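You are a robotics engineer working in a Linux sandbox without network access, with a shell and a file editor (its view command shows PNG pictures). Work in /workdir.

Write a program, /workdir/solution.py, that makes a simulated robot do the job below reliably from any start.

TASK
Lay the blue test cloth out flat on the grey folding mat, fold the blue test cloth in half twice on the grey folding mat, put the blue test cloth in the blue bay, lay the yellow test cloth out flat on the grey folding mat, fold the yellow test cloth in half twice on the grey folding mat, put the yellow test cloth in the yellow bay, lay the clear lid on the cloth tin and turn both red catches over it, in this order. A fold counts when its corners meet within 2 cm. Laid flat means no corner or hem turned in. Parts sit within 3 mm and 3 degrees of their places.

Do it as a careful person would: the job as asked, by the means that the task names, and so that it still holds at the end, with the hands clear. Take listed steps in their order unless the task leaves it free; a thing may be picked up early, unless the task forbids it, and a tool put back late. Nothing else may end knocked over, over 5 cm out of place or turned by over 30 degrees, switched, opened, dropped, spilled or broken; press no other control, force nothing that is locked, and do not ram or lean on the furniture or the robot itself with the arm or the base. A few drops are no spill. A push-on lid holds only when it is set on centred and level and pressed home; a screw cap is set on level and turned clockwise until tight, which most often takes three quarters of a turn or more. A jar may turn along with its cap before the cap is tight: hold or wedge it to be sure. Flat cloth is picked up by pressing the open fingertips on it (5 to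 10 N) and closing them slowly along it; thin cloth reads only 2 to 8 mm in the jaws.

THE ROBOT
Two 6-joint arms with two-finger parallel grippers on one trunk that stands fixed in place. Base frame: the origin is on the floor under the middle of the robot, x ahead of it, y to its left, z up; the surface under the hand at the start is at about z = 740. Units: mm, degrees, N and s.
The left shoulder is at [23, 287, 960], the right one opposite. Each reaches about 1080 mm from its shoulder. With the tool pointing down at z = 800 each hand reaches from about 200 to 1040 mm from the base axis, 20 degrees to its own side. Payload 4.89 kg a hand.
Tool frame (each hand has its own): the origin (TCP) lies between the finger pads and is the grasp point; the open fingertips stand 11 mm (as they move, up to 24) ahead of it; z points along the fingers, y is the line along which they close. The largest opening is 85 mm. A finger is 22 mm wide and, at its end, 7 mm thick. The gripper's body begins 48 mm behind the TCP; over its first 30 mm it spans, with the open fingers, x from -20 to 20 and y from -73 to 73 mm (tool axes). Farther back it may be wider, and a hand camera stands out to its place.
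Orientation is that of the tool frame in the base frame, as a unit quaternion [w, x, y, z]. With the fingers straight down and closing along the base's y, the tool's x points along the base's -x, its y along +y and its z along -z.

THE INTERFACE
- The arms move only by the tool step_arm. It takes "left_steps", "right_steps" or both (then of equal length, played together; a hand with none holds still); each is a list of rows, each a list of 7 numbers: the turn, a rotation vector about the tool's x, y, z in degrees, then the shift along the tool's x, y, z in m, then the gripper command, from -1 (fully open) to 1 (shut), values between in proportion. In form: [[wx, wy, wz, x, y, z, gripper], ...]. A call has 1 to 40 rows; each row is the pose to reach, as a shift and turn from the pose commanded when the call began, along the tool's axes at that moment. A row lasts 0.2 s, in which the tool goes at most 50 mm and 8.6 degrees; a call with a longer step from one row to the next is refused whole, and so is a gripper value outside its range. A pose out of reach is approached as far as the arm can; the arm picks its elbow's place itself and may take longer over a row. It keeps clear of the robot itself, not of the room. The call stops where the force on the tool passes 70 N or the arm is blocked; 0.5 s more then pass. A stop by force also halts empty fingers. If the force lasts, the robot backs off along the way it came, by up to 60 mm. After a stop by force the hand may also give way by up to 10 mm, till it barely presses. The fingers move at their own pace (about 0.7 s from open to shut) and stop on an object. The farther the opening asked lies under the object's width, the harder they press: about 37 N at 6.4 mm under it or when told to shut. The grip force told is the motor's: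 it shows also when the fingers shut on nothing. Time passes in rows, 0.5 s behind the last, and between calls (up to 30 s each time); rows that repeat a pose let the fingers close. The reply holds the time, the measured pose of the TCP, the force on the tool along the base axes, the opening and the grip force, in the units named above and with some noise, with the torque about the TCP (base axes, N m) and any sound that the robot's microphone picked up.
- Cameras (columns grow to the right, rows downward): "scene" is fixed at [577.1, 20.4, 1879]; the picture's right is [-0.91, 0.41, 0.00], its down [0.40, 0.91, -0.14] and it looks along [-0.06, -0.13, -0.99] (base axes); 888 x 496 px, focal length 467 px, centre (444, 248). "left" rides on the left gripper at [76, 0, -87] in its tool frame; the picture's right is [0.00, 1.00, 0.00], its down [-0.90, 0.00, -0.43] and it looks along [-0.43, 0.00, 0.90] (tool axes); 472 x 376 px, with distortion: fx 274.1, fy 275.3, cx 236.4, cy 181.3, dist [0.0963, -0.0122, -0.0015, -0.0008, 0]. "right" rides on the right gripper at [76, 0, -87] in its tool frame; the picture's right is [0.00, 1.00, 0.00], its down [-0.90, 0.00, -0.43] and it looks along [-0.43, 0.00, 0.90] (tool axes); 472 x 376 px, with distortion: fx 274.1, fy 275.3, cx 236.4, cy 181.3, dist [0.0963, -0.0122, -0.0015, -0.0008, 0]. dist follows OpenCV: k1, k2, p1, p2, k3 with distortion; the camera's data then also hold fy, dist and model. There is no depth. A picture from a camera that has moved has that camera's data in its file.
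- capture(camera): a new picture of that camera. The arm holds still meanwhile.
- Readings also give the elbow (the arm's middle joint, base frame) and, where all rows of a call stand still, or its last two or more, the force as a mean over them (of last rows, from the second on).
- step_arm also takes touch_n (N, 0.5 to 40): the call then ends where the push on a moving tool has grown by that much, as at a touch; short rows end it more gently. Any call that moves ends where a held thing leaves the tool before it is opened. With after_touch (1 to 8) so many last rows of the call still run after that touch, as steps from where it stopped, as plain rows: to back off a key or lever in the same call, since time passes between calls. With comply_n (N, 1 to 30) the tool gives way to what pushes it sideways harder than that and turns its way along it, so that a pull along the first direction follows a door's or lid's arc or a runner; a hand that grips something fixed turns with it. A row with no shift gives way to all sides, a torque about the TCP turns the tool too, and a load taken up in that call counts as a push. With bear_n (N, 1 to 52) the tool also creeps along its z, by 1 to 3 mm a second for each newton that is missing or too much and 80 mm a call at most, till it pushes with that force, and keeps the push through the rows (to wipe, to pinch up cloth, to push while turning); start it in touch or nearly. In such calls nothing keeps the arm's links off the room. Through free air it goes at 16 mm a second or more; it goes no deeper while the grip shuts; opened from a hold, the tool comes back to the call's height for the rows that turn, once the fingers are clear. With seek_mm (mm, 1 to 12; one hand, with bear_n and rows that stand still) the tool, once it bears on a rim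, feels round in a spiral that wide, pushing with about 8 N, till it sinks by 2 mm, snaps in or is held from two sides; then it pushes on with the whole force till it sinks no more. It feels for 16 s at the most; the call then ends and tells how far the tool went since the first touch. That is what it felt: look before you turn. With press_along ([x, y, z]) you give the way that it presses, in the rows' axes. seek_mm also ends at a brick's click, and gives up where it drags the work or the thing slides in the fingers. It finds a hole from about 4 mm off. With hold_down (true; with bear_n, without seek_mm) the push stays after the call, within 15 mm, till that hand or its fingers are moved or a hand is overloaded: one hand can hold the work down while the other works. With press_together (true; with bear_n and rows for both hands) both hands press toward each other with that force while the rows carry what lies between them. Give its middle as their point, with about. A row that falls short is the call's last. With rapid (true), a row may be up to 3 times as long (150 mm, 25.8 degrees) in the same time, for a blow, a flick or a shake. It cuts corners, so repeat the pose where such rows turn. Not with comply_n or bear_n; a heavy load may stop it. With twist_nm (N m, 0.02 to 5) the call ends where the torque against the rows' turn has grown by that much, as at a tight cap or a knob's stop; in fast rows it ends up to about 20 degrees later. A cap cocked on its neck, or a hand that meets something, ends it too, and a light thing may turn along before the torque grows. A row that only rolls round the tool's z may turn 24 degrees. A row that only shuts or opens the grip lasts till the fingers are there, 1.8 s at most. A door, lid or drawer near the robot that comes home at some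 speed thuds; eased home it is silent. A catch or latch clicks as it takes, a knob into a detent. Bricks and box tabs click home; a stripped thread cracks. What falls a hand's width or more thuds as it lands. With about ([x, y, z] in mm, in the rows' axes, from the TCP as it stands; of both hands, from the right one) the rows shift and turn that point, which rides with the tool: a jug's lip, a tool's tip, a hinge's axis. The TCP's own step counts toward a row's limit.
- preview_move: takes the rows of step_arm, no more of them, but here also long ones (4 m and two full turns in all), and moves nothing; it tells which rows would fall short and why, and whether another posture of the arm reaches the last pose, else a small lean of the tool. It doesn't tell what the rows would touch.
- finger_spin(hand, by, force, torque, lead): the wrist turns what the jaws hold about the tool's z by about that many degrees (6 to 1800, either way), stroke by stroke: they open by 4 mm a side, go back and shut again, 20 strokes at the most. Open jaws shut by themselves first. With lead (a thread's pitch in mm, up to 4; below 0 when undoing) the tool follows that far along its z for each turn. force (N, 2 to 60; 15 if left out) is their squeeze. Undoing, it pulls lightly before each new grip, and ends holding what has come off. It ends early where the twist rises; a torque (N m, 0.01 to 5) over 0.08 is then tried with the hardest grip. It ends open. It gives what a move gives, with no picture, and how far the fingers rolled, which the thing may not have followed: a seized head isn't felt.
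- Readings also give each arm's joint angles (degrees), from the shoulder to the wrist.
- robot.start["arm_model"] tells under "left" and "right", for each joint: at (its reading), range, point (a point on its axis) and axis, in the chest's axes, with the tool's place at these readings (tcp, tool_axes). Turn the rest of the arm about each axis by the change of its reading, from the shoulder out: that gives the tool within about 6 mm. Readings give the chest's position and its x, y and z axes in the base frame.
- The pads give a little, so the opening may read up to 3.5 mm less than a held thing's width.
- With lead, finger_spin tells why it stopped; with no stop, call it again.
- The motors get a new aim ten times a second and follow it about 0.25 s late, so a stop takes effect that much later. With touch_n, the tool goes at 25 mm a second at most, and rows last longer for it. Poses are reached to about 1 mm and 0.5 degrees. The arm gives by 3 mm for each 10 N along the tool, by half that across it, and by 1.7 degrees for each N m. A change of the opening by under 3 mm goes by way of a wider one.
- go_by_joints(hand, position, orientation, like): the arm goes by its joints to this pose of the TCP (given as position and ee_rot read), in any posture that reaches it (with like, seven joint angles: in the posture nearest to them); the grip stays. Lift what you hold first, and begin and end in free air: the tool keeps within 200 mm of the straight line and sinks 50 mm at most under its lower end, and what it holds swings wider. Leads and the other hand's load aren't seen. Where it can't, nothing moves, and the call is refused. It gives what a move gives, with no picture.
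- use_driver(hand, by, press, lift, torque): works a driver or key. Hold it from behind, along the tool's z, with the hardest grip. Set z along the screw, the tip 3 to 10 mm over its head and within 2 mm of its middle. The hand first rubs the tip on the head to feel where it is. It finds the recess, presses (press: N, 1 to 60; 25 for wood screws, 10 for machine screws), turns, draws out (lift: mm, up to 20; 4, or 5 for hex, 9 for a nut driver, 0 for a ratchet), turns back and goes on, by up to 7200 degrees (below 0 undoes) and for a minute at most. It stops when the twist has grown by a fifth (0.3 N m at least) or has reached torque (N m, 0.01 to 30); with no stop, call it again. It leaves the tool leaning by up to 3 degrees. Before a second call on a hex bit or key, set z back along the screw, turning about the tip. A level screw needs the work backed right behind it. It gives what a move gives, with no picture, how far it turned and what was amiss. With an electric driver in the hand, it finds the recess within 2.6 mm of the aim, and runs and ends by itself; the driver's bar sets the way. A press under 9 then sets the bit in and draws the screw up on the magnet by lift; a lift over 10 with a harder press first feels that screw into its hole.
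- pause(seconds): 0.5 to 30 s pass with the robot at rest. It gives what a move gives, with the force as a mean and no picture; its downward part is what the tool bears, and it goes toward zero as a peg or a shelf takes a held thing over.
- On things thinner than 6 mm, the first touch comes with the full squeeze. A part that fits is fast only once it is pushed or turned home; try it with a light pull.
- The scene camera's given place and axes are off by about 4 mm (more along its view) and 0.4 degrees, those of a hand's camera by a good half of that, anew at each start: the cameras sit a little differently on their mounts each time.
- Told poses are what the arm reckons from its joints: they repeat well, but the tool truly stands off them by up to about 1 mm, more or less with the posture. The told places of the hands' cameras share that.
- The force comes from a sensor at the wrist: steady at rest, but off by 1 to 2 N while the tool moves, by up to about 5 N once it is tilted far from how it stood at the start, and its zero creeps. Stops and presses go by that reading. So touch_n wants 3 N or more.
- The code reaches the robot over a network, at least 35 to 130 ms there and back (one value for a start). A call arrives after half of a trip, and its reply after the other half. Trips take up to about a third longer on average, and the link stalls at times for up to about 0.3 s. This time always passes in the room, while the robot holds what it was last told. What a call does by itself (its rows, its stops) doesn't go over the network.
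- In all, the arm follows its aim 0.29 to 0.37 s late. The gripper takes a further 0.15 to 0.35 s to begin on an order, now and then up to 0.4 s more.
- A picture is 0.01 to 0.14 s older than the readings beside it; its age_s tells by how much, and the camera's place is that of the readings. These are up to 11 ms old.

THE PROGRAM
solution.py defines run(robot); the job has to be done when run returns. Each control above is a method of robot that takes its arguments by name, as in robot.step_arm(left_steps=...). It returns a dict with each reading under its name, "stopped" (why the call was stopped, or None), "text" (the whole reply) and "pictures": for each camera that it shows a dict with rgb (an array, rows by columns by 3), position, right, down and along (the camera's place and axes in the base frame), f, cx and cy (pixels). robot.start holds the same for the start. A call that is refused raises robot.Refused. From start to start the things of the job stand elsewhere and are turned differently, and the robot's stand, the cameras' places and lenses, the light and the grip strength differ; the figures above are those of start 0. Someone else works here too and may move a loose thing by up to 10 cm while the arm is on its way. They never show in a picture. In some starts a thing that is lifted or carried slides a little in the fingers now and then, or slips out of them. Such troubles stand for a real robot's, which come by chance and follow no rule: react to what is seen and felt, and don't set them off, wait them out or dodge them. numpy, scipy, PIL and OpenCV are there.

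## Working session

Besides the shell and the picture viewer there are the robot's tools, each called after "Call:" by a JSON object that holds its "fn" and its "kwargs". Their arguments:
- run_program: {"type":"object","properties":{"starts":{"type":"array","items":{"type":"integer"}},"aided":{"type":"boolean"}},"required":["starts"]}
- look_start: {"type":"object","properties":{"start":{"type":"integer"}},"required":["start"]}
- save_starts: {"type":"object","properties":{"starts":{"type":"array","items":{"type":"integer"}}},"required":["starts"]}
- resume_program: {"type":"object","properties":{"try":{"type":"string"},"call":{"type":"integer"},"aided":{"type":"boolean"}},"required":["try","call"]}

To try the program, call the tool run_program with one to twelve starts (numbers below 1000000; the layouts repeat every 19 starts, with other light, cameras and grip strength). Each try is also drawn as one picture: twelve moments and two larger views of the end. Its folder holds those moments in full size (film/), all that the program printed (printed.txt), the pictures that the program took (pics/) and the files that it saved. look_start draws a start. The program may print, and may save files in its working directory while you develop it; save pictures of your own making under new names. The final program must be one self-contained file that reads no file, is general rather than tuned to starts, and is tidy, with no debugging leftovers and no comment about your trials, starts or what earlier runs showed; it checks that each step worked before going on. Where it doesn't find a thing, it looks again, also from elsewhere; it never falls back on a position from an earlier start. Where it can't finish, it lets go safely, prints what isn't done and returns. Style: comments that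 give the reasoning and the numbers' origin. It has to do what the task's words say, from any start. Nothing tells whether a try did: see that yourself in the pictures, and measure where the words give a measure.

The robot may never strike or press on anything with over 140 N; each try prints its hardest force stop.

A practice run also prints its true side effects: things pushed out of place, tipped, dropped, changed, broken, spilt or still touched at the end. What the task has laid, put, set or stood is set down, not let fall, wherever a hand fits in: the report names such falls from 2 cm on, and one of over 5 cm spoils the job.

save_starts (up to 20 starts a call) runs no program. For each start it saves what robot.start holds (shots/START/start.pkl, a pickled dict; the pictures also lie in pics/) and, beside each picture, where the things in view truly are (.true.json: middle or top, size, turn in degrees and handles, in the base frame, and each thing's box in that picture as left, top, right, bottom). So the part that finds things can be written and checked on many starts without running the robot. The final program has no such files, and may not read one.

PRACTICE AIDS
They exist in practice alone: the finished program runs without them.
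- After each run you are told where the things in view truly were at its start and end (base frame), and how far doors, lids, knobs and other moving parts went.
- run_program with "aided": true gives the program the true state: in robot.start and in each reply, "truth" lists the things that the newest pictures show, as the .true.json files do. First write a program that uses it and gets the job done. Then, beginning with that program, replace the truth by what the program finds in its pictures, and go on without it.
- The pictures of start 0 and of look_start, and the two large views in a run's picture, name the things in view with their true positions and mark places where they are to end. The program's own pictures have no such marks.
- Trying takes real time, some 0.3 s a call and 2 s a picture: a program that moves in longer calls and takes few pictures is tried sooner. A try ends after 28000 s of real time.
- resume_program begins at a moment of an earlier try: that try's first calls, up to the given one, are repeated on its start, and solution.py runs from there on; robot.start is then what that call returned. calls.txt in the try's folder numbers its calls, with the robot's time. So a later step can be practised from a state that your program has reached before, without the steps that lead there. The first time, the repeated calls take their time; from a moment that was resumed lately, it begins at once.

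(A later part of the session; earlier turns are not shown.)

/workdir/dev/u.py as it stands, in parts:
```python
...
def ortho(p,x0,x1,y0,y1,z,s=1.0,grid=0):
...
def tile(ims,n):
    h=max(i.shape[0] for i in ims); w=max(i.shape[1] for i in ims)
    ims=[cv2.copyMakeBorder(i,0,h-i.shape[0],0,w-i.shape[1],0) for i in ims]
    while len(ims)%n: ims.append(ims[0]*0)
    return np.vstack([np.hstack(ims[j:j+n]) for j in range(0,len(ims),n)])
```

View /workdir/dev/v/s.jpg

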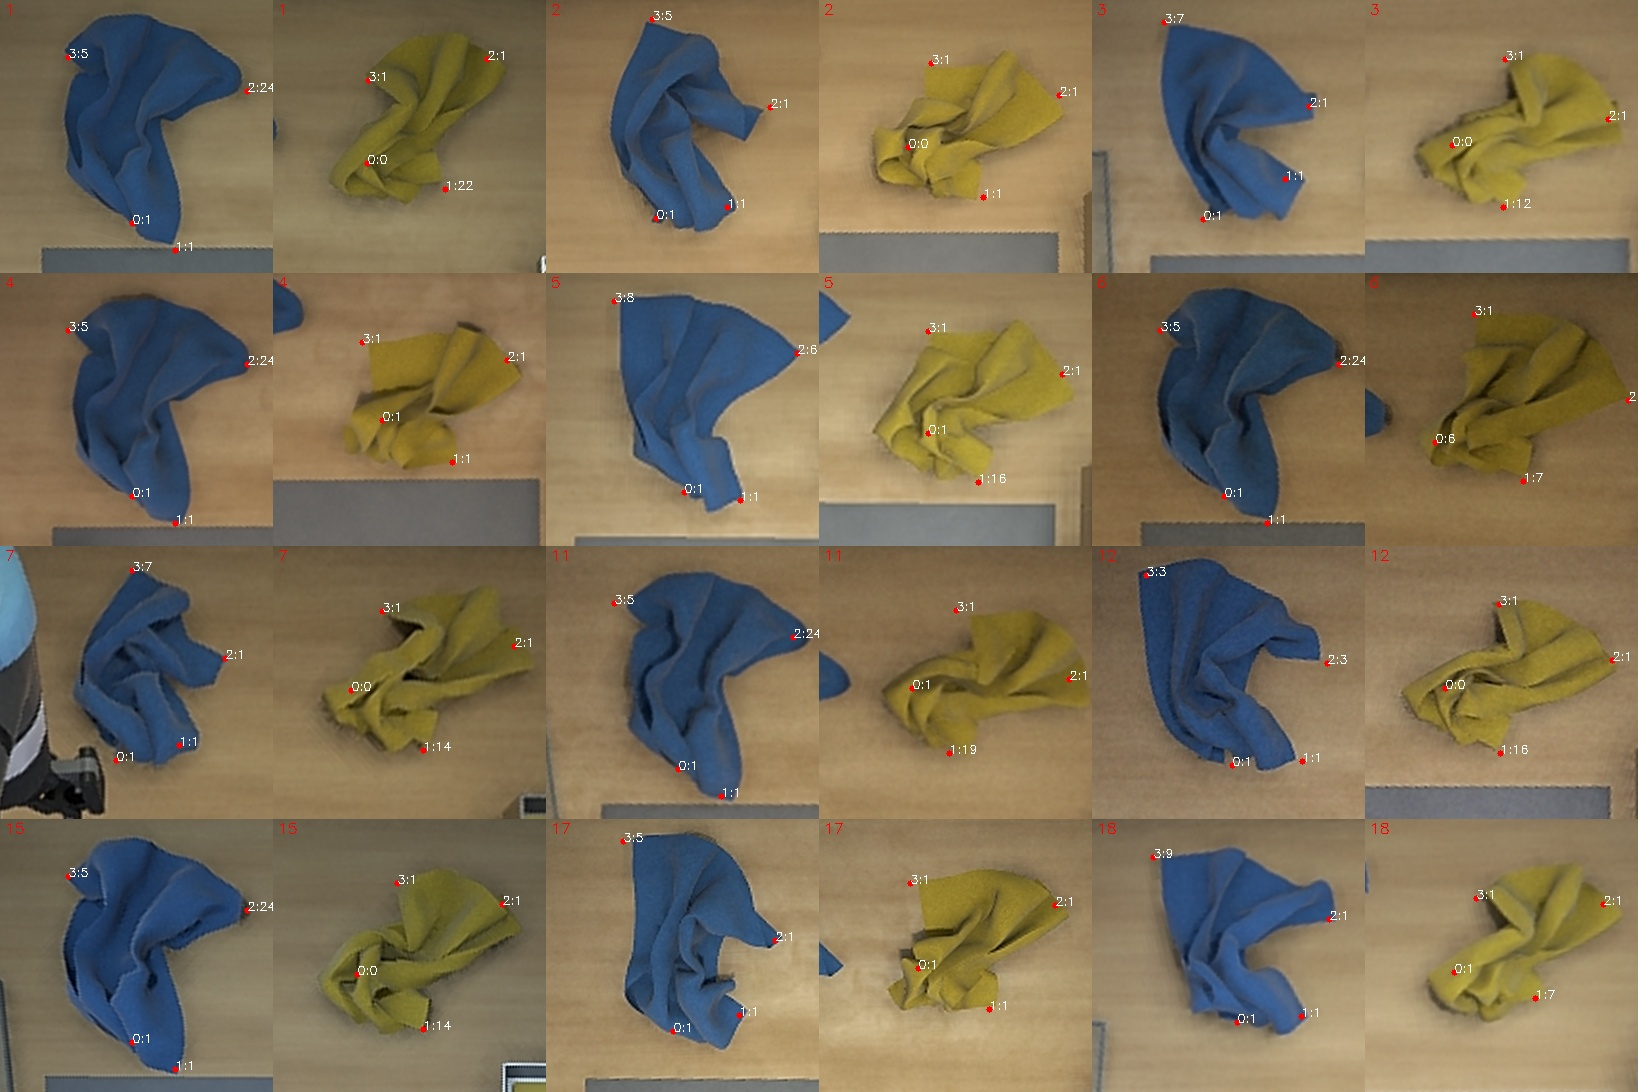

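```bash
cd /workdir; cat > dev/p1_base.py <<'E'
import cv2
import numpy as np
from scipy import ndimage, optimize
from scipy.spatial.transform import Rotation

HANDS = ("left", "right")
SIDE = {"left": 1.0, "right": -1.0}          # sign of y on the hand's own side
OTHER = {"left": "right", "right": "left"}
TABLE_Z = 740.0
MAT_Z = 742.0
UP = np.array([0.0, 0.0, 1.0])


class Trouble(Exception):
    """A step did not work."""


def vec(*values):
    return np.array(values, float)


def at(xy, z):
    return vec(xy[0], xy[1], z)


def norm(v):
    return float(np.linalg.norm(v))


def unit(v):
    return np.asarray(v, float) / max(norm(v), 1e-9)


def heading(v):
    return float(np.degrees(np.arctan2(v[1], v[0])))


def way(degrees):
    return vec(np.cos(np.radians(degrees)), np.sin(np.radians(degrees)))


def left_of(v):
    return vec(-v[1], v[0])


def wrap(degrees, period=360.0):
    return (degrees + period / 2) % period - period / 2


def turn(axis, degrees):
    return Rotation.from_rotvec(unit(axis) * degrees, degrees=True).as_matrix()


def down(yaw=0.0, lean=None):
    """Tool axes with the fingers down, closing across the heading `yaw`.

    `lean` is a level vector: the fingertips swing that way by its length in degrees.
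    """
    axes = turn(UP, yaw) @ np.diag([-1.0, 1.0, -1.0])
    if lean is not None and norm(lean) > 0:
        axes = turn(vec(lean[1], -lean[0], 0), norm(lean)) @ axes
    return axes


def tip_length(gap):
    """How far the fingertips stand ahead of the TCP: 24 mm shut and 11 mm open, on a 57 mm link."""
    return 24.0 - 57.15 * (1 - np.sqrt(1 - (gap / 114.3 - 0.1) ** 2))


class Picture:
    """A camera's picture with its geometry."""

    def __init__(self, data):
        self.rgb = np.ascontiguousarray(data["rgb"])
        self.position = np.array(data["position"], float)
        self.axes = np.array([data["right"], data["down"], data["along"]], float)
        self.matrix = np.array([[data["f"], 0, data["cx"]], [0, data.get("fy", data["f"]), data["cy"]], [0, 0, 1]])
        self.dist = np.array(data.get("dist", [0] * 5), float)

    def project(self, points):
        local = (np.asarray(points, float) - self.position) @ self.axes.T
        depth = np.maximum(local[..., 2], 1e-3)
        x, y = np.clip(local[..., 0] / depth, -2, 2), np.clip(local[..., 1] / depth, -2, 2)
        k1, k2, p1, p2, k3 = self.dist
        r2 = x * x + y * y
        gain = 1 + r2 * (k1 + r2 * (k2 + r2 * k3))
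        u = x * gain + 2 * p1 * x * y + p2 * (r2 + 2 * x * x)
        v = y * gain + 2 * p2 * x * y + p1 * (r2 + 2 * y * y)
        return np.stack([u, v], -1) * np.diag(self.matrix)[:2] + self.matrix[:2, 2]

    def on_plane(self, pixels, z):
        """The level places of the points at height z that these pixels show."""
        pixels = np.asarray(pixels, float)
        flat = cv2.undistortPoints(pixels.reshape(-1, 1, 2), self.matrix, self.dist).reshape(-1, 2)
        rays = np.c_[flat, np.ones(len(flat))] @ self.axes
        places = self.position[:2] + rays[:, :2] * ((z - self.position[2]) / rays[:, 2:])
        return places.reshape(pixels.shape)


class Arms:
    """Absolute moves of one or both hands, on top of step_arm's relative rows."""

    def __init__(self, robot):
        self.robot = robot
        self.state = dict(robot.start)
        self.order = {h: 0.0 if self.gap(h) < 10 else min(85.0, round(self.gap(h))) for h in HANDS}

    def note(self, reply):
        self.state.update(reply)
        return reply

    def pos(self, hand):
        return np.array(self.state[hand + "_position"], float)

    def rot(self, hand):
        w, x, y, z = self.state[hand + "_ee_rot"]
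        return Rotation.from_quat([x, y, z, w]).as_matrix()

    def gap(self, hand):
        return self.state[hand + "_finger_gap"]

    def force(self, hand):
        return np.array(self.state[hand + "_ft_force"], float)

    def look(self, camera):
        return Picture(self.note(self.robot.capture(camera=camera))["pictures"][camera])

    def play(self, poses, **options):
        """Run absolute poses (place, axes, gap), one a row; False if the call ended early."""
        for first in range(0, len(next(iter(poses.values()))), 40):
            rows = {}
            for hand, chunk in poses.items():
                place, axes = self.pos(hand), self.rot(hand)
                rows[hand + "_steps"] = [
                    [*Rotation.from_matrix(axes.T @ r).as_rotvec(degrees=True), *(axes.T @ (p - place) / 1000), 1 - g / 42.5]
                    for p, r, g in chunk[first:first + 40]]
            reply = self.note(self.robot.step_arm(**rows, **options))
            ends = {hand: chunk[first:first + 40][-1] for hand, chunk in poses.items()}
            for hand, end in ends.items():
                self.order[hand] = end[2]
            if reply["stopped"] or any(norm(self.pos(h) - end[0]) > 8 for h, end in ends.items()):
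                return False
        return True

    def move(self, paths, step=45.0, **options):
        """Take the hands together through way points (place, axes, gap, mm a row); None keeps a value."""
        now = {h: (self.pos(h), self.rot(h), self.order[h]) for h in paths}
        poses = {h: [] for h in paths}
        for index in range(max(len(path) for path in paths.values())):
            legs, count = {}, 1
            for hand, path in paths.items():
                point = (tuple(path[index]) if index < len(path) else ()) + (None,) * 4
                goal = tuple(old if new is None else new for old, new in zip(now[hand], point))
                spin = Rotation.from_matrix(now[hand][1].T @ goal[1]).as_rotvec(degrees=True)
                # A row may hold 50 mm and 8.6 degrees.
                count = max(count, int(np.ceil(norm(goal[0] - now[hand][0]) / (point[3] or step))), int(np.ceil(norm(spin) / 8)))
                legs[hand] = goal, spin
            for hand, (goal, spin) in legs.items():
                place, axes, _ = now[hand]
                for share in np.arange(1, count + 1) / count:
                    poses[hand].append((place + share * (goal[0] - place),
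                                        axes @ Rotation.from_rotvec(share * spin, degrees=True).as_matrix(), goal[2]))
                now[hand] = goal
        return self.play(poses, **options)

    def go(self, hand, place=None, axes=None, gap=None, **options):
        return self.move({hand: [(place, axes, gap)]}, **options)
E
cat > dev/z_log.py <<'E'


# ---- development wrapper ----
import json as _json, time as _time, sys as _sys, traceback as _tb
TRUTH = {}
_LOG = None
def dbg(*a):
    _LOG.write(' '.join(str(np.round(x, 1).tolist()) if isinstance(x, (np.ndarray, float, np.floating)) else str(x) for x in a) + '\n'); _LOG.flush()
class _Spy:
    def __init__(s, robot):
        s._r = robot; s.start = robot.start; s.Refused = robot.Refused; s.n = 0; s.t0 = _time.time(); s.pics = []
        s._truth(robot.start)
    def _truth(s, rep):
        t = rep.get('truth') or []
        t = t['things'] if isinstance(t, dict) else t
        for o in t: TRUTH[o['name']] = o
        return t
    def __getattr__(s, name):
        f = getattr(s._r, name)
        def call(**kw):
            rep = f(**kw); s.n += 1
            t = s._truth(rep)
            opt = {k: v for k, v in kw.items() if not k.endswith('_steps')}
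            hs = [h for h in ('left', 'right') if h + '_steps' in kw]
            n = len(kw[hs[0] + '_steps']) if hs else ''
            line = f"[{s.n} {_time.time()-s.t0:.0f}s t={rep.get('time_s')}] {name} {n} {opt or ''}"
            for h in hs: line += f" {h[0]}:{rep[h+'_position']} F{rep[h+'_ft_force']} g{rep[h+'_finger_gap']}/{rep[h+'_gripper_force']}"
            if rep.get('stopped'): line += ' STOP ' + rep['stopped'][:70]
            for l in rep.get('text', '').split('\n'):
                if l and not l.startswith(('left_', 'right_', 'time_s', 'chest', 'stops so', 'stopped in', 'left joints', 'right joints', 'truth')) and name != 'capture': line += ' | ' + l[:200]
            dbg(line)
            if name == 'capture':
                import pickle
                p = dict(rep['pictures'][kw['camera']]); p['png'] = cv2.imencode('.png', p.pop('rgb'))[1]
                with open('caps.pkl', 'ab') as fh:
                    pickle.dump(dict(n=s.n, camera=kw['camera'], pic=p, truth={o['name']: o for o in t}, state={k: v for k, v in rep.items() if k not in ('pictures', 'truth', 'text')}), fh)
            return rep
        return call
_run = run
def run(robot):
    global _LOG
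    _LOG = open('log.txt', 'w')
    try:
        _run(_Spy(robot))
    except Exception:
        dbg(_tb.format_exc()); print('EXC', _tb.format_exc()[-200:])
E
cat > dev/x_common.py <<'E'

def cloth(name): return TRUTH[name + ' test cloth']
def corners(name): return np.array(cloth(name)['own_corners'])
def tell(name, tag=''): dbg('TRUE', tag, name, corners(name), cloth(name)['lies_open'], cloth(name)['top_z'])
def pinch(a, spots, gap=36, force=8, z=MAT_Z, clear=14, stepg=6):
    """spots: hand -> (xy, axes)"""
    a.move({h: [(at(p, 830), r, gap), (at(p, z + tip_length(gap) + clear),)] for h, (p, r) in spots.items()})
    for h, (p, r) in spots.items():
        a.go(h, at(p, TABLE_Z + tip_length(gap) - 5), touch_n=3.5, step=5)
    gaps = list(np.arange(gap, 3, -stepg)) + [0, 0]
    a.play({h: [(a.pos(h), a.rot(h), g) for g in gaps] for h in spots}, bear_n=force)
def park(m, h): return (vec(m[0] - 120, m[1] + SIDE[h] * 300, 1020), down(0), 85)
def view(a, h, xy):
    a.move({h: [(at(xy - vec(95,0), 1080), down(0, vec(12, 0)), 85)]})
    return a.look(h)
E
cat > dev/e3.py <<'E'
def run(robot):
    a = Arms(robot)
    m = np.array(TRUTH['grey folding mat']['top'][:2])
    k = int(robot.start['pictures']['scene']['f'] * 10)
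    name = 'blue' if k % 2 else 'yellow'
    variant = (k // 2) % 2
    dbg('VARIANT', name, variant)
    h = 'left' if name == 'blue' else 'right'; o = OTHER[h]; s = SIDE[h]
    c = np.array(cloth(name)['centre'][:2])
    base = vec(60, 420 * s)
    p = c + unit(base - c) * max(30, norm(c - base) - 890)
    a.move({o: [park(m, o)], h: [(at(p - vec(100,0), 900),)]})
    pinch(a, {h: (p, down(0))}, gap=50, clear=45, stepg=10)
    a.move({h: [(at(p - vec(20,0), 860),), (at(m + vec(80, 0), 1050),), (at(m + vec(0, -s * 80), 1020),), (at(m + vec(0, -s * 60), 980),), (at(m + vec(0, s * 170), 775),None,None,35)]})
    a.move({h: [(None, None, 45), (), (at(m + vec(0, s * 170), 860),)]})
    view(a, h, m); tell(name, 'lay1')
    oc = corners(name)[:, :2]; c = np.array(cloth(name)['centre'][:2])
    i = np.argmax(np.linalg.norm(oc - (m + vec(0, s * 170)), axis=1))
    d = unit(c - oc[i])
    h, o = o, h; s = -s
    yaw = wrap(heading(d), 180)
    a.move({o: [park(m, o)]})
    p = oc[i] + 20 * d
    pinch(a, {h: (p, down(yaw))})
    a.look(h)
    # d is the way the ridge runs in the hand
    flip = wrap(heading(d) - yaw)
    want = (-s * 90 if variant else s * 90) - flip     # variant 1: ridge trails (ridge up)
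    want = wrap(want)
    dbg('yaw', yaw, want)
    a.move({h: [(at(p, 860),), (at(m + vec(0, -s * 100), 1130),), (None, down((yaw + want) / 2)), (None, down(want)), (), (), (at(m + vec(0, -s * 100), 1090),)]})
    a.look(h); tell(name, 'hang')
    a.move({h: [(at(m + vec(0, s * 170), 775),None,None,35)]})
    a.move({h: [(None, None, 45), (), (at(m + vec(0, s * 170), 860),), (None, down(want / 2))]})
    view(a, h, m); tell(name, 'lay2')
E
cat > dev/mk.sh <<'E'
#!/bin/bash
cd /workdir/dev; cat "$@" z_log.py > ../solution.py; python3 -c "import ast;ast.parse(open('../solution.py').read())"; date
E
chmod +x dev/mk.sh; dev/mk.sh p1_base.py x_common.py e3.py
```

```text
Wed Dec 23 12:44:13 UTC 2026
```

Call:
{"fn": "run_program", "kwargs": {"starts": [0,3,4,5,9,14,15,16], "aided": true}}

```text
start 0: the program ran to its end; ended at 53 s after 19 calls; force stops 0; side effects: none; picture: runs/004_start0/film.png
truly, at the start (base frame, mm): blue test cloth middle [859.0, 57.0, 754.0], its own corners [[763.0, 61.0, 741.0], [733.0, 14.0, 741.0], [908.0, -65.0, 764.0], [946.0, 132.0, 745.0]], 40% lying open; grey folding mat top [545.0, -82.0, 742.0], turned -90.0 degrees; blue bay top [500.0, -442.0, 744.0], turned -90.0 degrees; yellow test cloth middle [867.0, -191.0, 761.0], its own corners [[837.0, -119.0, 756.0], [829.0, -224.0, 741.0], [920.0, -296.0, 741.0], [948.0, -167.0, 741.0]], 27% lying open; yellow bay top [680.0, -442.0, 744.0], turned -90.0 degrees; clear tin lid middle [659.0, 292.0, 757.0], turned 89.0 degrees; front turn catch middle [398.0, -438.0, 800.0], turned to -0.0 degrees (shut 0.0, open 90.0); cloth tin middle [590.0, -442.0, 765.0], turned -90.0 degrees; back turn catch middle [782.0, -438.0, 800.0], turned to 0.0 degrees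 (shut 0.0, open 90.0)
truly, at the end (base frame, mm): blue test cloth middle [859.0, 57.0, 754.0], its own corners [[763.0, 61.0, 741.0], [733.0, 14.0, 741.0], [908.0, -65.0, 764.0], [946.0, 132.0, 745.0]], 40% lying open; grey folding mat top [545.0, -82.0, 742.0], turned -90.0 degrees; blue bay top [500.0, -442.0, 744.0], turned -90.0 degrees; yellow test cloth middle [534.0, -42.0, 754.0], its own corners [[572.0, 106.0, 778.0], [627.0, -101.0, 756.0], [483.0, -116.0, 745.0], [573.0, -112.0, 751.0]], 38% lying open; yellow bay top [680.0, -442.0, 744.0], turned -90.0 degrees; clear tin lid middle [659.0, 292.0, 757.0], turned 89.0 degrees; front turn catch middle [398.0, -438.0, 800.0], turned to -0.0 degrees (shut 0.0, open 90.0); cloth tin middle [590.0, -442.0, 765.0], turned -90.0 degrees; back turn catch middle [782.0, -438.0, 800.0], turned to 0.0 degrees (shut 0.0, open 90.0)
truly, parts that move: front turn catch turns from 0 (shut) to 90 (open) degrees: -0 at the start, -0 to -0 on the way, -0 at the end; back turn catch turns from 0 (shut) to 90 (open) degrees: 0 at the start, 0 to 0 on the way, 0 at the end

start 3: the program ran to its end; ended at 48 s after 19 calls; force stops 0; side effects: none; picture: runs/004_start3/film.png
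truly, at the start (base frame, mm): blue test cloth middle [908.0, 16.0, 755.0], its own corners [[817.0, 43.0, 741.0], [861.0, -47.0, 741.0], [941.0, -73.0, 741.0], [1033.0, 86.0, 747.0]], 34% lying open; grey folding mat top [595.0, -132.0, 742.0], turned -90.0 degrees; blue bay top [550.0, -492.0, 744.0], turned -90.0 degrees; yellow test cloth middle [892.0, -235.0, 755.0], its own corners [[882.0, -181.0, 740.0], [814.0, -237.0, 752.0], [911.0, -353.0, 741.0], [977.0, -240.0, 741.0]], 28% lying open; yellow bay top [730.0, -492.0, 744.0], turned -90.0 degrees; clear tin lid middle [714.0, 235.0, 757.0], turned -88.0 degrees; front turn catch middle [448.0, -488.0, 800.0], turned to -0.0 degrees (shut 0.0, open 90.0); cloth tin middle [640.0, -492.0, 765.0], turned -90.0 degrees; back turn catch middle [832.0, -488.0, 800.0], turned to 0.0 degrees (shut 0.0, open 90.0)
truly, at the end (base frame, mm): blue test cloth middle [908.0, 16.0, 755.0], its own corners [[817.0, 43.0, 741.0], [861.0, -47.0, 741.0], [941.0, -73.0, 741.0], [1033.0, 86.0, 747.0]], 34% lying open; grey folding mat top [595.0, -132.0, 742.0], turned -90.0 degrees; blue bay top [550.0, -492.0, 744.0], turned -90.0 degrees; yellow test cloth middle [568.0, -125.0, 753.0], its own corners [[601.0, 50.0, 744.0], [613.0, -108.0, 743.0], [545.0, -254.0, 743.0], [609.0, -139.0, 743.0]], 46% lying open; yellow bay top [730.0, -492.0, 744.0], turned -90.0 degrees; clear tin lid middle [714.0, 235.0, 757.0], turned -88.0 degrees; front turn catch middle [448.0, -488.0, 800.0], turned to -0.0 degrees (shut 0.0, open 90.0); cloth tin middle [640.0, -492.0, 765.0], turned -90.0 degrees; back turn catch middle [832.0, -488.0, 800.0], turned to 0.0 degrees (shut 0.0, open 90.0)
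truly, parts that move: front turn catch turns from 0 (shut) to 90 (open) degrees: -0 at the start, -0 to -0 on the way, -0 at the end; back turn catch turns from 0 (shut) to 90 (open) degrees: 0 at the start, 0 to 0 on the way, 0 at the end

start 4: the program ran to its end; ended at 50 s after 19 calls; force stops 0; side effects: none; picture: runs/004_start4/film.png
truly, at the start (base frame, mm): blue test cloth middle [859.0, 57.0, 754.0], its own corners [[763.0, 61.0, 741.0], [733.0, 14.0, 741.0], [908.0, -65.0, 764.0], [946.0, 132.0, 745.0]], 40% lying open; grey folding mat top [545.0, -82.0, 742.0], turned -90.0 degrees; blue bay top [500.0, -442.0, 744.0], turned -90.0 degrees; yellow test cloth middle [808.0, -184.0, 759.0], its own corners [[796.0, -154.0, 741.0], [749.0, -231.0, 741.0], [862.0, -292.0, 741.0], [882.0, -133.0, 741.0]], 27% lying open; yellow bay top [680.0, -442.0, 744.0], turned -90.0 degrees; clear tin lid middle [628.0, 296.0, 757.0], turned 103.0 degrees; front turn catch middle [398.0, -438.0, 800.0], turned to -0.0 degrees (shut 0.0, open 90.0); cloth tin middle [590.0, -442.0, 765.0], turned -90.0 degrees; back turn catch middle [782.0, -438.0, 800.0], turned to 0.0 degrees (shut 0.0, open 90.0)
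truly, at the end (base frame, mm): blue test cloth middle [859.0, 57.0, 754.0], its own corners [[763.0, 61.0, 741.0], [733.0, 14.0, 741.0], [908.0, -65.0, 764.0], [946.0, 132.0, 745.0]], 40% lying open; grey folding mat top [545.0, -82.0, 742.0], turned -90.0 degrees; blue bay top [500.0, -442.0, 744.0], turned -90.0 degrees; yellow test cloth middle [543.0, -94.0, 751.0], its own corners [[534.0, -41.0, 743.0], [561.0, -276.0, 744.0], [549.0, -156.0, 747.0], [574.0, 56.0, 743.0]], 42% lying open; yellow bay top [680.0, -442.0, 744.0], turned -90.0 degrees; clear tin lid middle [628.0, 296.0, 757.0], turned 103.0 degrees; front turn catch middle [398.0, -438.0, 800.0], turned to -0.0 degrees (shut 0.0, open 90.0); cloth tin middle [590.0, -442.0, 765.0], turned -90.0 degrees; back turn catch middle [782.0, -438.0, 800.0], turned to 0.0 degrees (shut 0.0, open 90.0)
truly, parts that move: front turn catch turns from 0 (shut) to 90 (open) degrees: -0 at the start, -0 to -0 on the way, -0 at the end; back turn catch turns from 0 (shut) to 90 (open) degrees: 0 at the start, 0 to 0 on the way, 0 at the end

start 5: the program ran to its end; ended at 46 s after 19 calls; force stops 0; side effects: none; picture: runs/004_start5/film.png
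truly, at the start (base frame, mm): blue test cloth middle [875.0, 34.0, 754.0], its own corners [[784.0, 32.0, 741.0], [775.0, -30.0, 741.0], [936.0, -93.0, 746.0], [994.0, 109.0, 748.0]], 40% lying open; grey folding mat top [545.0, -82.0, 742.0], turned -90.0 degrees; blue bay top [500.0, -442.0, 744.0], turned -90.0 degrees; yellow test cloth middle [836.0, -211.0, 755.0], its own corners [[810.0, -181.0, 741.0], [755.0, -236.0, 756.0], [874.0, -329.0, 741.0], [922.0, -182.0, 741.0]], 32% lying open; yellow bay top [680.0, -442.0, 744.0], turned -90.0 degrees; clear tin lid middle [616.0, 320.0, 757.0], turned -86.0 degrees; back turn catch middle [782.0, -438.0, 800.0], turned to 0.0 degrees (shut 0.0, open 90.0); cloth tin middle [590.0, -442.0, 765.0], turned -90.0 degrees; front turn catch middle [398.0, -438.0, 800.0], turned to -0.0 degrees (shut 0.0, open 90.0)
truly, at the end (base frame, mm): blue test cloth middle [552.0, 58.0, 757.0], its own corners [[470.0, 81.0, 746.0], [494.0, 0.0, 744.0], [547.0, -45.0, 743.0], [582.0, -31.0, 743.0]], 28% lying open; grey folding mat top [545.0, -82.0, 742.0], turned -90.0 degrees; blue bay top [500.0, -442.0, 744.0], turned -90.0 degrees; yellow test cloth middle [836.0, -211.0, 755.0], its own corners [[810.0, -181.0, 741.0], [755.0, -236.0, 756.0], [874.0, -329.0, 741.0], [922.0, -182.0, 741.0]], 32% lying open; yellow bay top [680.0, -442.0, 744.0], turned -90.0 degrees; clear tin lid middle [616.0, 320.0, 757.0], turned -86.0 degrees
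truly, parts that move: back turn catch turns from 0 (shut) to 90 (open) degrees: 0 at the start, 0 to 0 on the way, 0 at the end; front turn catch turns from 0 (shut) to 90 (open) degrees: -0 at the start, -0 to -0 on the way, -0 at the end

start 9: the program ran to its end; ended at 51 s after 19 calls; force stops 0; side effects: none; picture: runs/004_start9/film.png
truly, at the start (base frame, mm): blue test cloth middle [772.0, -14.0, 756.0], its own corners [[679.0, 9.0, 741.0], [704.0, -57.0, 741.0], [792.0, -111.0, 741.0], [906.0, 26.0, 747.0]], 38% lying open; grey folding mat top [445.0, -132.0, 742.0], turned -90.0 degrees; blue bay top [400.0, -492.0, 744.0], turned -90.0 degrees; yellow test cloth middle [795.0, -276.0, 756.0], its own corners [[775.0, -221.0, 741.0], [724.0, -292.0, 762.0], [822.0, -392.0, 743.0], [876.0, -258.0, 741.0]], 30% lying open; yellow bay top [580.0, -492.0, 744.0], turned -90.0 degrees; clear tin lid middle [555.0, 242.0, 757.0], turned -89.0 degrees; back turn catch middle [682.0, -488.0, 800.0], turned to 0.0 degrees (shut 0.0, open 90.0); cloth tin middle [490.0, -492.0, 765.0], turned -90.0 degrees; front turn catch middle [298.0, -488.0, 800.0], turned to -0.0 degrees (shut 0.0, open 90.0)
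truly, at the end (base frame, mm): blue test cloth middle [772.0, -14.0, 756.0], its own corners [[679.0, 9.0, 741.0], [704.0, -57.0, 741.0], [792.0, -111.0, 741.0], [906.0, 26.0, 747.0]], 38% lying open; grey folding mat top [445.0, -132.0, 742.0], turned -90.0 degrees; blue bay top [400.0, -492.0, 744.0], turned -90.0 degrees; yellow test cloth middle [478.0, -175.0, 752.0], its own corners [[518.0, -132.0, 743.0], [399.0, -192.0, 744.0], [407.0, -194.0, 743.0], [581.0, -61.0, 743.0]], 38% lying open; yellow bay top [580.0, -492.0, 744.0], turned -90.0 degrees; clear tin lid middle [555.0, 242.0, 757.0], turned -89.0 degrees; front turn catch middle [298.0, -488.0, 800.0], turned to -0.0 degrees (shut 0.0, open 90.0); cloth tin middle [490.0, -492.0, 765.0], turned -90.0 degrees; back turn catch middle [682.0, -488.0, 800.0], turned to 0.0 degrees (shut 0.0, open 90.0)
truly, parts that move: back turn catch turns from 0 (shut) to 90 (open) degrees: 0 at the start, 0 to 0 on the way, 0 at the end; front turn catch turns from 0 (shut) to 90 (open) degrees: -0 at the start, -0 to -0 on the way, -0 at the end

start 14: the program ran to its end; ended at 49 s after 19 calls; force stops 0; side effects: none; picture: runs/004_start14/film.png
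truly, at the start (base frame, mm): blue test cloth middle [809.0, 57.0, 754.0], its own corners [[713.0, 61.0, 741.0], [683.0, 14.0, 741.0], [858.0, -65.0, 764.0], [896.0, 132.0, 745.0]], 40% lying open; grey folding mat top [495.0, -82.0, 742.0], turned -90.0 degrees; blue bay top [450.0, -442.0, 744.0], turned -90.0 degrees; yellow test cloth middle [839.0, -202.0, 754.0], its own corners [[796.0, -133.0, 753.0], [770.0, -228.0, 748.0], [889.0, -316.0, 742.0], [905.0, -159.0, 741.0]], 32% lying open; yellow bay top [630.0, -442.0, 744.0], turned -90.0 degrees; clear tin lid middle [683.0, 293.0, 757.0], turned 90.0 degrees; back turn catch middle [732.0, -438.0, 800.0], turned to 0.0 degrees (shut 0.0, open 90.0); cloth tin middle [540.0, -442.0, 765.0], turned -90.0 degrees; front turn catch middle [348.0, -438.0, 800.0], turned to -0.0 degrees (shut 0.0, open 90.0)
truly, at the end (base frame, mm): blue test cloth middle [469.0, -73.0, 757.0], its own corners [[442.0, 58.0, 743.0], [492.0, -44.0, 743.0], [478.0, -259.0, 743.0], [529.0, -25.0, 743.0]], 29% lying open; grey folding mat top [495.0, -82.0, 742.0], turned -90.0 degrees; blue bay top [450.0, -442.0, 744.0], turned -90.0 degrees; yellow test cloth middle [839.0, -202.0, 754.0], its own corners [[796.0, -133.0, 753.0], [770.0, -228.0, 748.0], [889.0, -316.0, 742.0], [905.0, -159.0, 741.0]], 32% lying open; yellow bay top [630.0, -442.0, 744.0], turned -90.0 degrees; clear tin lid middle [683.0, 293.0, 757.0], turned 90.0 degrees
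truly, parts that move: back turn catch turns from 0 (shut) to 90 (open) degrees: 0 at the start, 0 to 0 on the way, 0 at the end; front turn catch turns from 0 (shut) to 90 (open) degrees: -0 at the start, -0 to -0 on the way, -0 at the end

start 15: the program ran to its end; ended at 55 s after 19 calls; force stops 0; side effects: none; picture: runs/004_start15/film.png
truly, at the start (base frame, mm): blue test cloth middle [859.0, 57.0, 754.0], its own corners [[763.0, 61.0, 741.0], [733.0, 14.0, 741.0], [908.0, -65.0, 764.0], [946.0, 132.0, 745.0]], 40% lying open; grey folding mat top [545.0, -82.0, 742.0], turned -90.0 degrees; blue bay top [500.0, -442.0, 744.0], turned -90.0 degrees; yellow test cloth middle [898.0, -245.0, 754.0], its own corners [[877.0, -188.0, 740.0], [816.0, -260.0, 754.0], [954.0, -347.0, 741.0], [977.0, -232.0, 741.0]], 28% lying open; yellow bay top [680.0, -442.0, 744.0], turned -90.0 degrees; clear tin lid middle [650.0, 274.0, 757.0], turned -84.0 degrees; front turn catch middle [398.0, -438.0, 800.0], turned to -0.0 degrees (shut 0.0, open 90.0); cloth tin middle [590.0, -442.0, 765.0], turned -90.0 degrees; back turn catch middle [782.0, -438.0, 800.0], turned to 0.0 degrees (shut 0.0, open 90.0)
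truly, at the end (base frame, mm): blue test cloth middle [859.0, 57.0, 754.0], its own corners [[763.0, 61.0, 741.0], [733.0, 14.0, 741.0], [908.0, -65.0, 764.0], [946.0, 132.0, 745.0]], 40% lying open; grey folding mat top [545.0, -82.0, 742.0], turned -90.0 degrees; blue bay top [500.0, -442.0, 744.0], turned -90.0 degrees; yellow test cloth middle [569.0, -81.0, 756.0], its own corners [[543.0, 110.0, 748.0], [470.0, -119.0, 743.0], [563.0, -181.0, 750.0], [533.0, -143.0, 745.0]], 38% lying open; yellow bay top [680.0, -442.0, 744.0], turned -90.0 degrees; clear tin lid middle [650.0, 274.0, 757.0], turned -84.0 degrees; front turn catch middle [398.0, -438.0, 800.0], turned to -0.0 degrees (shut 0.0, open 90.0); cloth tin middle [590.0, -442.0, 765.0], turned -90.0 degrees; back turn catch middle [782.0, -438.0, 800.0], turned to 0.0 degrees (shut 0.0, open 90.0)
truly, parts that move: front turn catch turns from 0 (shut) to 90 (open) degrees: -0 at the start, -0 to -0 on the way, -0 at the end; back turn catch turns from 0 (shut) to 90 (open) degrees: 0 at the start, 0 to 0 on the way, 0 at the end

start 16: the program ran to its end; ended at 50 s after 19 calls; force stops 0; side effects: none; picture: runs/004_start16/film.png
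truly, at the start (base frame, mm): blue test cloth middle [759.0, 31.0, 755.0], its own corners [[669.0, 41.0, 741.0], [680.0, -29.0, 741.0], [808.0, -88.0, 745.0], [884.0, 72.0, 747.0]], 35% lying open; grey folding mat top [445.0, -82.0, 742.0], turned -90.0 degrees; blue bay top [400.0, -442.0, 744.0], turned -90.0 degrees; yellow test cloth middle [781.0, -218.0, 757.0], its own corners [[761.0, -162.0, 741.0], [714.0, -238.0, 765.0], [810.0, -343.0, 741.0], [861.0, -201.0, 741.0]], 28% lying open; yellow bay top [580.0, -442.0, 744.0], turned -90.0 degrees; clear tin lid middle [545.0, 304.0, 757.0], turned -93.0 degrees; front turn catch middle [298.0, -438.0, 800.0], turned to -0.0 degrees (shut 0.0, open 90.0); cloth tin middle [490.0, -442.0, 765.0], turned -90.0 degrees; back turn catch middle [682.0, -438.0, 800.0], turned to 0.0 degrees (shut 0.0, open 90.0)
truly, at the end (base frame, mm): blue test cloth middle [759.0, 31.0, 755.0], its own corners [[669.0, 41.0, 741.0], [680.0, -29.0, 741.0], [808.0, -88.0, 745.0], [884.0, 72.0, 747.0]], 35% lying open; grey folding mat top [445.0, -82.0, 742.0], turned -90.0 degrees; blue bay top [400.0, -442.0, 744.0], turned -90.0 degrees; yellow test cloth middle [434.0, -87.0, 752.0], its own corners [[442.0, 108.0, 756.0], [440.0, -90.0, 743.0], [413.0, -223.0, 743.0], [452.0, -68.0, 743.0]], 47% lying open; yellow bay top [580.0, -442.0, 744.0], turned -90.0 degrees; clear tin lid middle [545.0, 304.0, 757.0], turned -93.0 degrees; front turn catch middle [298.0, -438.0, 800.0], turned to -0.0 degrees (shut 0.0, open 90.0); cloth tin middle [490.0, -442.0, 765.0], turned -90.0 degrees; back turn catch middle [682.0, -438.0, 800.0], turned to 0.0 degrees (shut 0.0, open 90.0)
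truly, parts that move: front turn catch turns from 0 (shut) to 90 (open) degrees: -0 at the start, -0 to -0 on the way, -0 at the end; back turn catch turns from 0 (shut) to 90 (open) degrees: 0 at the start, 0 to 0 on the way, 0 at the end
```

```bash
cd /workdir; ls runs/004_start0; cat runs/004_start0/log.txt | cut -c1-250; grep -h "VARIANT\|TRUE\|STOP stopped in row .* the [ah]\||" runs/004*/log.txt | cut -c1-220
```

```text
calls.txt
caps.pkl
film
film.png
log.txt
pics
printed.txt
solution.py
VARIANT yellow 0
[1 3s t=3.0] step_arm 7  l:[425.0, 217.7, 1020.1] F[0.4, -0.1, 0.0] g85.1/0.0 r:[738.2, -200.3, 900.0] F[-0.2, 0.2, 0.2] g85.1/0.1
[2 9s t=5.4] step_arm 4  r:[837.6, -198.4, 807.5] F[0.0, -0.3, 0.6] g50.0/0.1
[3 21s t=8.3] step_arm 11 {'touch_n': 3.5} r:[838.5, -198.7, 764.6] F[-0.1, -0.6, 0.9] g50.4/0.1 STOP stopped in row 11 (right hand): the force on the tool changed by as mu
[4 62s t=16.5] step_arm 7 {'bear_n': 8} r:[838.8, -199.0, 766.0] F[0.4, -1.3, 8.0] g2.9/11.4
[5 91s t=21.8] step_arm 23  r:[544.8, -252.0, 773.0] F[0.1, 1.2, 2.0] g3.2/11.8
[6 101s t=23.9] step_arm 4  r:[545.1, -251.6, 859.0] F[0.0, 0.2, -0.3] g44.8/0.1
[7 103s t=26.0] step_arm 7  r:[450.6, -81.7, 1080.5] F[0.6, -0.6, -0.2] g84.8/0.1
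[8 104s t=None] capture  {'camera': 'right'}
TRUE lay1 yellow [[538.0, -57.0, 743.0], [532.0, -257.0, 751.0], [565.0, -167.0, 767.0], [591.0, -86.0, 743.0]] 0.3 787.0
[9 106s t=28.2] step_arm 7  r:[425.7, -381.8, 1020.3] F[-0.5, -0.3, 0.5] g84.8/0.0
[10 111s t=31.4] step_arm 12  l:[542.4, -76.6, 777.9] F[0.7, 0.4, 0.6] g36.0/0.1
[11 116s t=32.9] step_arm 5 {'touch_n': 3.5} l:[542.7, -76.8, 768.4] F[0.1, 0.4, 1.4] g36.0/0.0 STOP stopped in row 5 (left hand): the force on the tool changed by as much
[12 129s t=36.5] step_arm 8 {'bear_n': 8} l:[541.5, -77.6, 767.3] F[-2.5, -0.8, 7.4] g1.6/37.1
[13 130s t=None] capture  {'camera': 'left'}
yaw -77.7 90.0
[14 158s t=44.3] step_arm 35  l:[546.4, -181.7, 1086.4] F[0.4, -0.7, 0.3] g1.6/36.3
[15 160s t=None] capture  {'camera': 'left'}
TRUE hang yellow [[535.0, -193.0, 1067.0], [566.0, -195.0, 805.0], [485.0, -126.0, 743.0], [597.0, -172.0, 843.0]] 0.2 1074.0
[16 176s t=47.5] step_arm 12  l:[544.8, 88.2, 775.3] F[1.0, -0.2, 1.9] g1.6/36.8
[17 185s t=51.0] step_arm 10  l:[545.1, 88.1, 859.2] F[0.5, -0.2, -0.2] g45.2/0.1
[18 188s t=53.1] step_arm 7  l:[450.9, -82.9, 1080.4] F[0.7, -0.2, -0.1] g85.1/0.0
[19 189s t=None] capture  {'camera': 'left'}
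TRUE lay2 yellow [[572.0, 106.0, 778.0], [627.0, -101.0, 756.0], [483.0, -116.0, 745.0], [573.0, -112.0, 751.0]] 0.4 781.0
VARIANT yellow 0
TRUE lay1 yellow [[538.0, -57.0, 743.0], [532.0, -257.0, 751.0], [565.0, -167.0, 767.0], [591.0, -86.0, 743.0]] 0.3 787.0
TRUE hang yellow [[535.0, -193.0, 1067.0], [566.0, -195.0, 805.0], [485.0, -126.0, 743.0], [597.0, -172.0, 843.0]] 0.2 1074.0
TRUE lay2 yellow [[572.0, 106.0, 778.0], [627.0, -101.0, 756.0], [483.0, -116.0, 745.0], [573.0, -112.0, 751.0]] 0.4 781.0
VARIANT blue 1
TRUE lay1 blue [[415.0, 123.0, 743.0], [485.0, -8.0, 749.0], [586.0, -46.0, 743.0], [549.0, -40.0, 743.0]] 0.3 784.0
TRUE hang blue [[439.0, 59.0, 743.0], [495.0, 27.0, 835.0], [497.0, -3.0, 1053.0], [506.0, 24.0, 800.0]] 0.1 1069.0
TRUE lay2 blue [[442.0, 58.0, 743.0], [492.0, -44.0, 743.0], [478.0, -259.0, 743.0], [529.0, -25.0, 743.0]] 0.3 790.0
VARIANT yellow 1
TRUE lay1 yellow [[539.0, -34.0, 743.0], [559.0, -148.0, 761.0], [599.0, -164.0, 754.0], [636.0, -110.0, 743.0]] 0.3 784.0
TRUE hang yellow [[544.0, -165.0, 1071.0], [497.0, -210.0, 830.0], [558.0, -182.0, 743.0], [509.0, -238.0, 826.0]] 0.1 1071.0
TRUE lay2 yellow [[543.0, 110.0, 748.0], [470.0, -119.0, 743.0], [563.0, -181.0, 750.0], [533.0, -143.0, 745.0]] 0.4 786.0
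VARIANT yellow 1
TRUE lay1 yellow [[530.0, -99.0, 743.0], [384.0, -174.0, 743.0], [423.0, -158.0, 747.0], [536.0, -133.0, 743.0]] 0.2 799.0
TRUE hang yellow [[444.0, -163.0, 1072.0], [467.0, -173.0, 845.0], [419.0, -220.0, 743.0], [471.0, -161.0, 849.0]] 0.1 1076.0
TRUE lay2 yellow [[442.0, 108.0, 756.0], [440.0, -90.0, 743.0], [413.0, -223.0, 743.0], [452.0, -68.0, 743.0]] 0.5 774.0
VARIANT yellow 1
TRUE lay1 yellow [[653.0, -90.0, 751.0], [546.0, -205.0, 743.0], [565.0, -251.0, 743.0], [647.0, -143.0, 743.0]] 0.3 781.0
[14 144s t=40.0] step_arm 15  l:[599.4, -217.4, 1097.1] F[0.4, 0.0, 0.0] g1.6/32.5 | left hand out of reach, approached as far as the arm can: row 10 (row 10: joint 3 at its end (1 is at the shoulder); short by 33.0 mm a
TRUE hang yellow [[602.0, -200.0, 1081.0], [641.0, -172.0, 896.0], [566.0, -247.0, 760.0], [621.0, -196.0, 866.0]] 0.2 1098.0
TRUE lay2 yellow [[601.0, 50.0, 744.0], [613.0, -108.0, 743.0], [545.0, -254.0, 743.0], [609.0, -139.0, 743.0]] 0.5 782.0
VARIANT yellow 1
TRUE lay1 yellow [[510.0, -146.0, 743.0], [509.0, -277.0, 749.0], [575.0, -170.0, 757.0], [605.0, -68.0, 743.0]] 0.4 782.0
TRUE hang yellow [[582.0, -141.0, 896.0], [553.0, -286.0, 743.0], [563.0, -210.0, 804.0], [600.0, -144.0, 1024.0]] 0.2 1075.0
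TRUE lay2 yellow [[534.0, -41.0, 743.0], [561.0, -276.0, 744.0], [549.0, -156.0, 747.0], [574.0, 56.0, 743.0]] 0.4 777.0
VARIANT blue 1
TRUE lay1 blue [[469.0, 81.0, 746.0], [494.0, 0.0, 744.0], [551.0, -44.0, 743.0], [582.0, -30.0, 743.0]] 0.3 797.0
[14 125s t=38.5] step_arm 15  r:[550.8, -24.7, 791.9] F[0.2, -1.5, 0.9] g0.0/27.5 STOP stopped in row 3 (right hand): the held thing left the tool; the comma
TRUE hang blue [[470.0, 81.0, 746.0], [494.0, 0.0, 744.0], [547.0, -45.0, 743.0], [582.0, -31.0, 743.0]] 0.3 797.0
TRUE lay2 blue [[470.0, 81.0, 746.0], [494.0, 0.0, 744.0], [547.0, -45.0, 743.0], [582.0, -31.0, 743.0]] 0.3 797.0
VARIANT yellow 1
TRUE lay1 yellow [[518.0, -132.0, 743.0], [399.0, -192.0, 744.0], [407.0, -194.0, 743.0], [560.0, -66.0, 743.0]] 0.4 774.0
[14 136s t=44.2] step_arm 20  l:[549.5, -81.7, 784.5] F[0.8, 0.7, -1.6] g0.0/13.0 STOP stopped in row 3 (left hand): the held thing left the tool; the comman
TRUE hang yellow [[518.0, -132.0, 743.0], [399.0, -192.0, 744.0], [407.0, -194.0, 743.0], [581.0, -61.0, 743.0]] 0.4 774.0
TRUE lay2 yellow [[518.0, -132.0, 743.0], [399.0, -192.0, 744.0], [407.0, -194.0, 743.0], [581.0, -61.0, 743.0]] 0.4 774.0
```

```bash
cd /workdir/dev; cat >> u.py <<'E'
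import glob
def caps(d):
    out=[]
    with open(d+'/caps.pkl','rb') as f:
        while True:
            try: c=pickle.load(f)
            except EOFError: break
            c['pic']['rgb']=cv2.imdecode(c['pic']['png'],1); out.append(c)
    return out
def rundirs(pat): return sorted(glob.glob(f'/workdir/runs/{pat}*'),key=lambda s:(s.split('/')[-1][:3],int(s.split('start')[-1].split('_')[0])))
def clothview(c,name=None,half=190,s=1.3,label='',z=745):
    ts=[t for n,t in c['truth'].items() if 'test cloth' in n and (name is None or name in n)]
    if not ts: return np.zeros((10,10,3),np.uint8)
    t=min(ts,key=lambda t:t['centre'][0])
    x,y,_=t['centre']
    im=ortho(c['pic'],x-half,x+half,y-half,y+half,z,s)
    for k,o in enumerate(t['own_corners']):
        q=(int((y+half-o[1])/s),int((x+half-o[0])/s)); cv2.circle(im,q,2,(0,0,255),-1); cv2.putText(im,f'{k}:{int(o[2]-742)}',q,0,.4,(255,255,255))
    cv2.putText(im,label,(4,14),0,.5,(0,0,255),1)
    return im
E
python3 - <<'E'
from u import *
ims=[]
for d in rundirs('004'):
    cs=caps(d); l=d.split('start')[-1]
    ims+=[clothview(cs[0],label=l+' lay1'),cv2.resize(cs[2]['pic']['rgb'][:,48:424,::-1],(293,293)),clothview(cs[3],label=l+' lay2')]
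cv2.imwrite('v/s.jpg',tile(ims,6))
E
```

```text
(no output)
```

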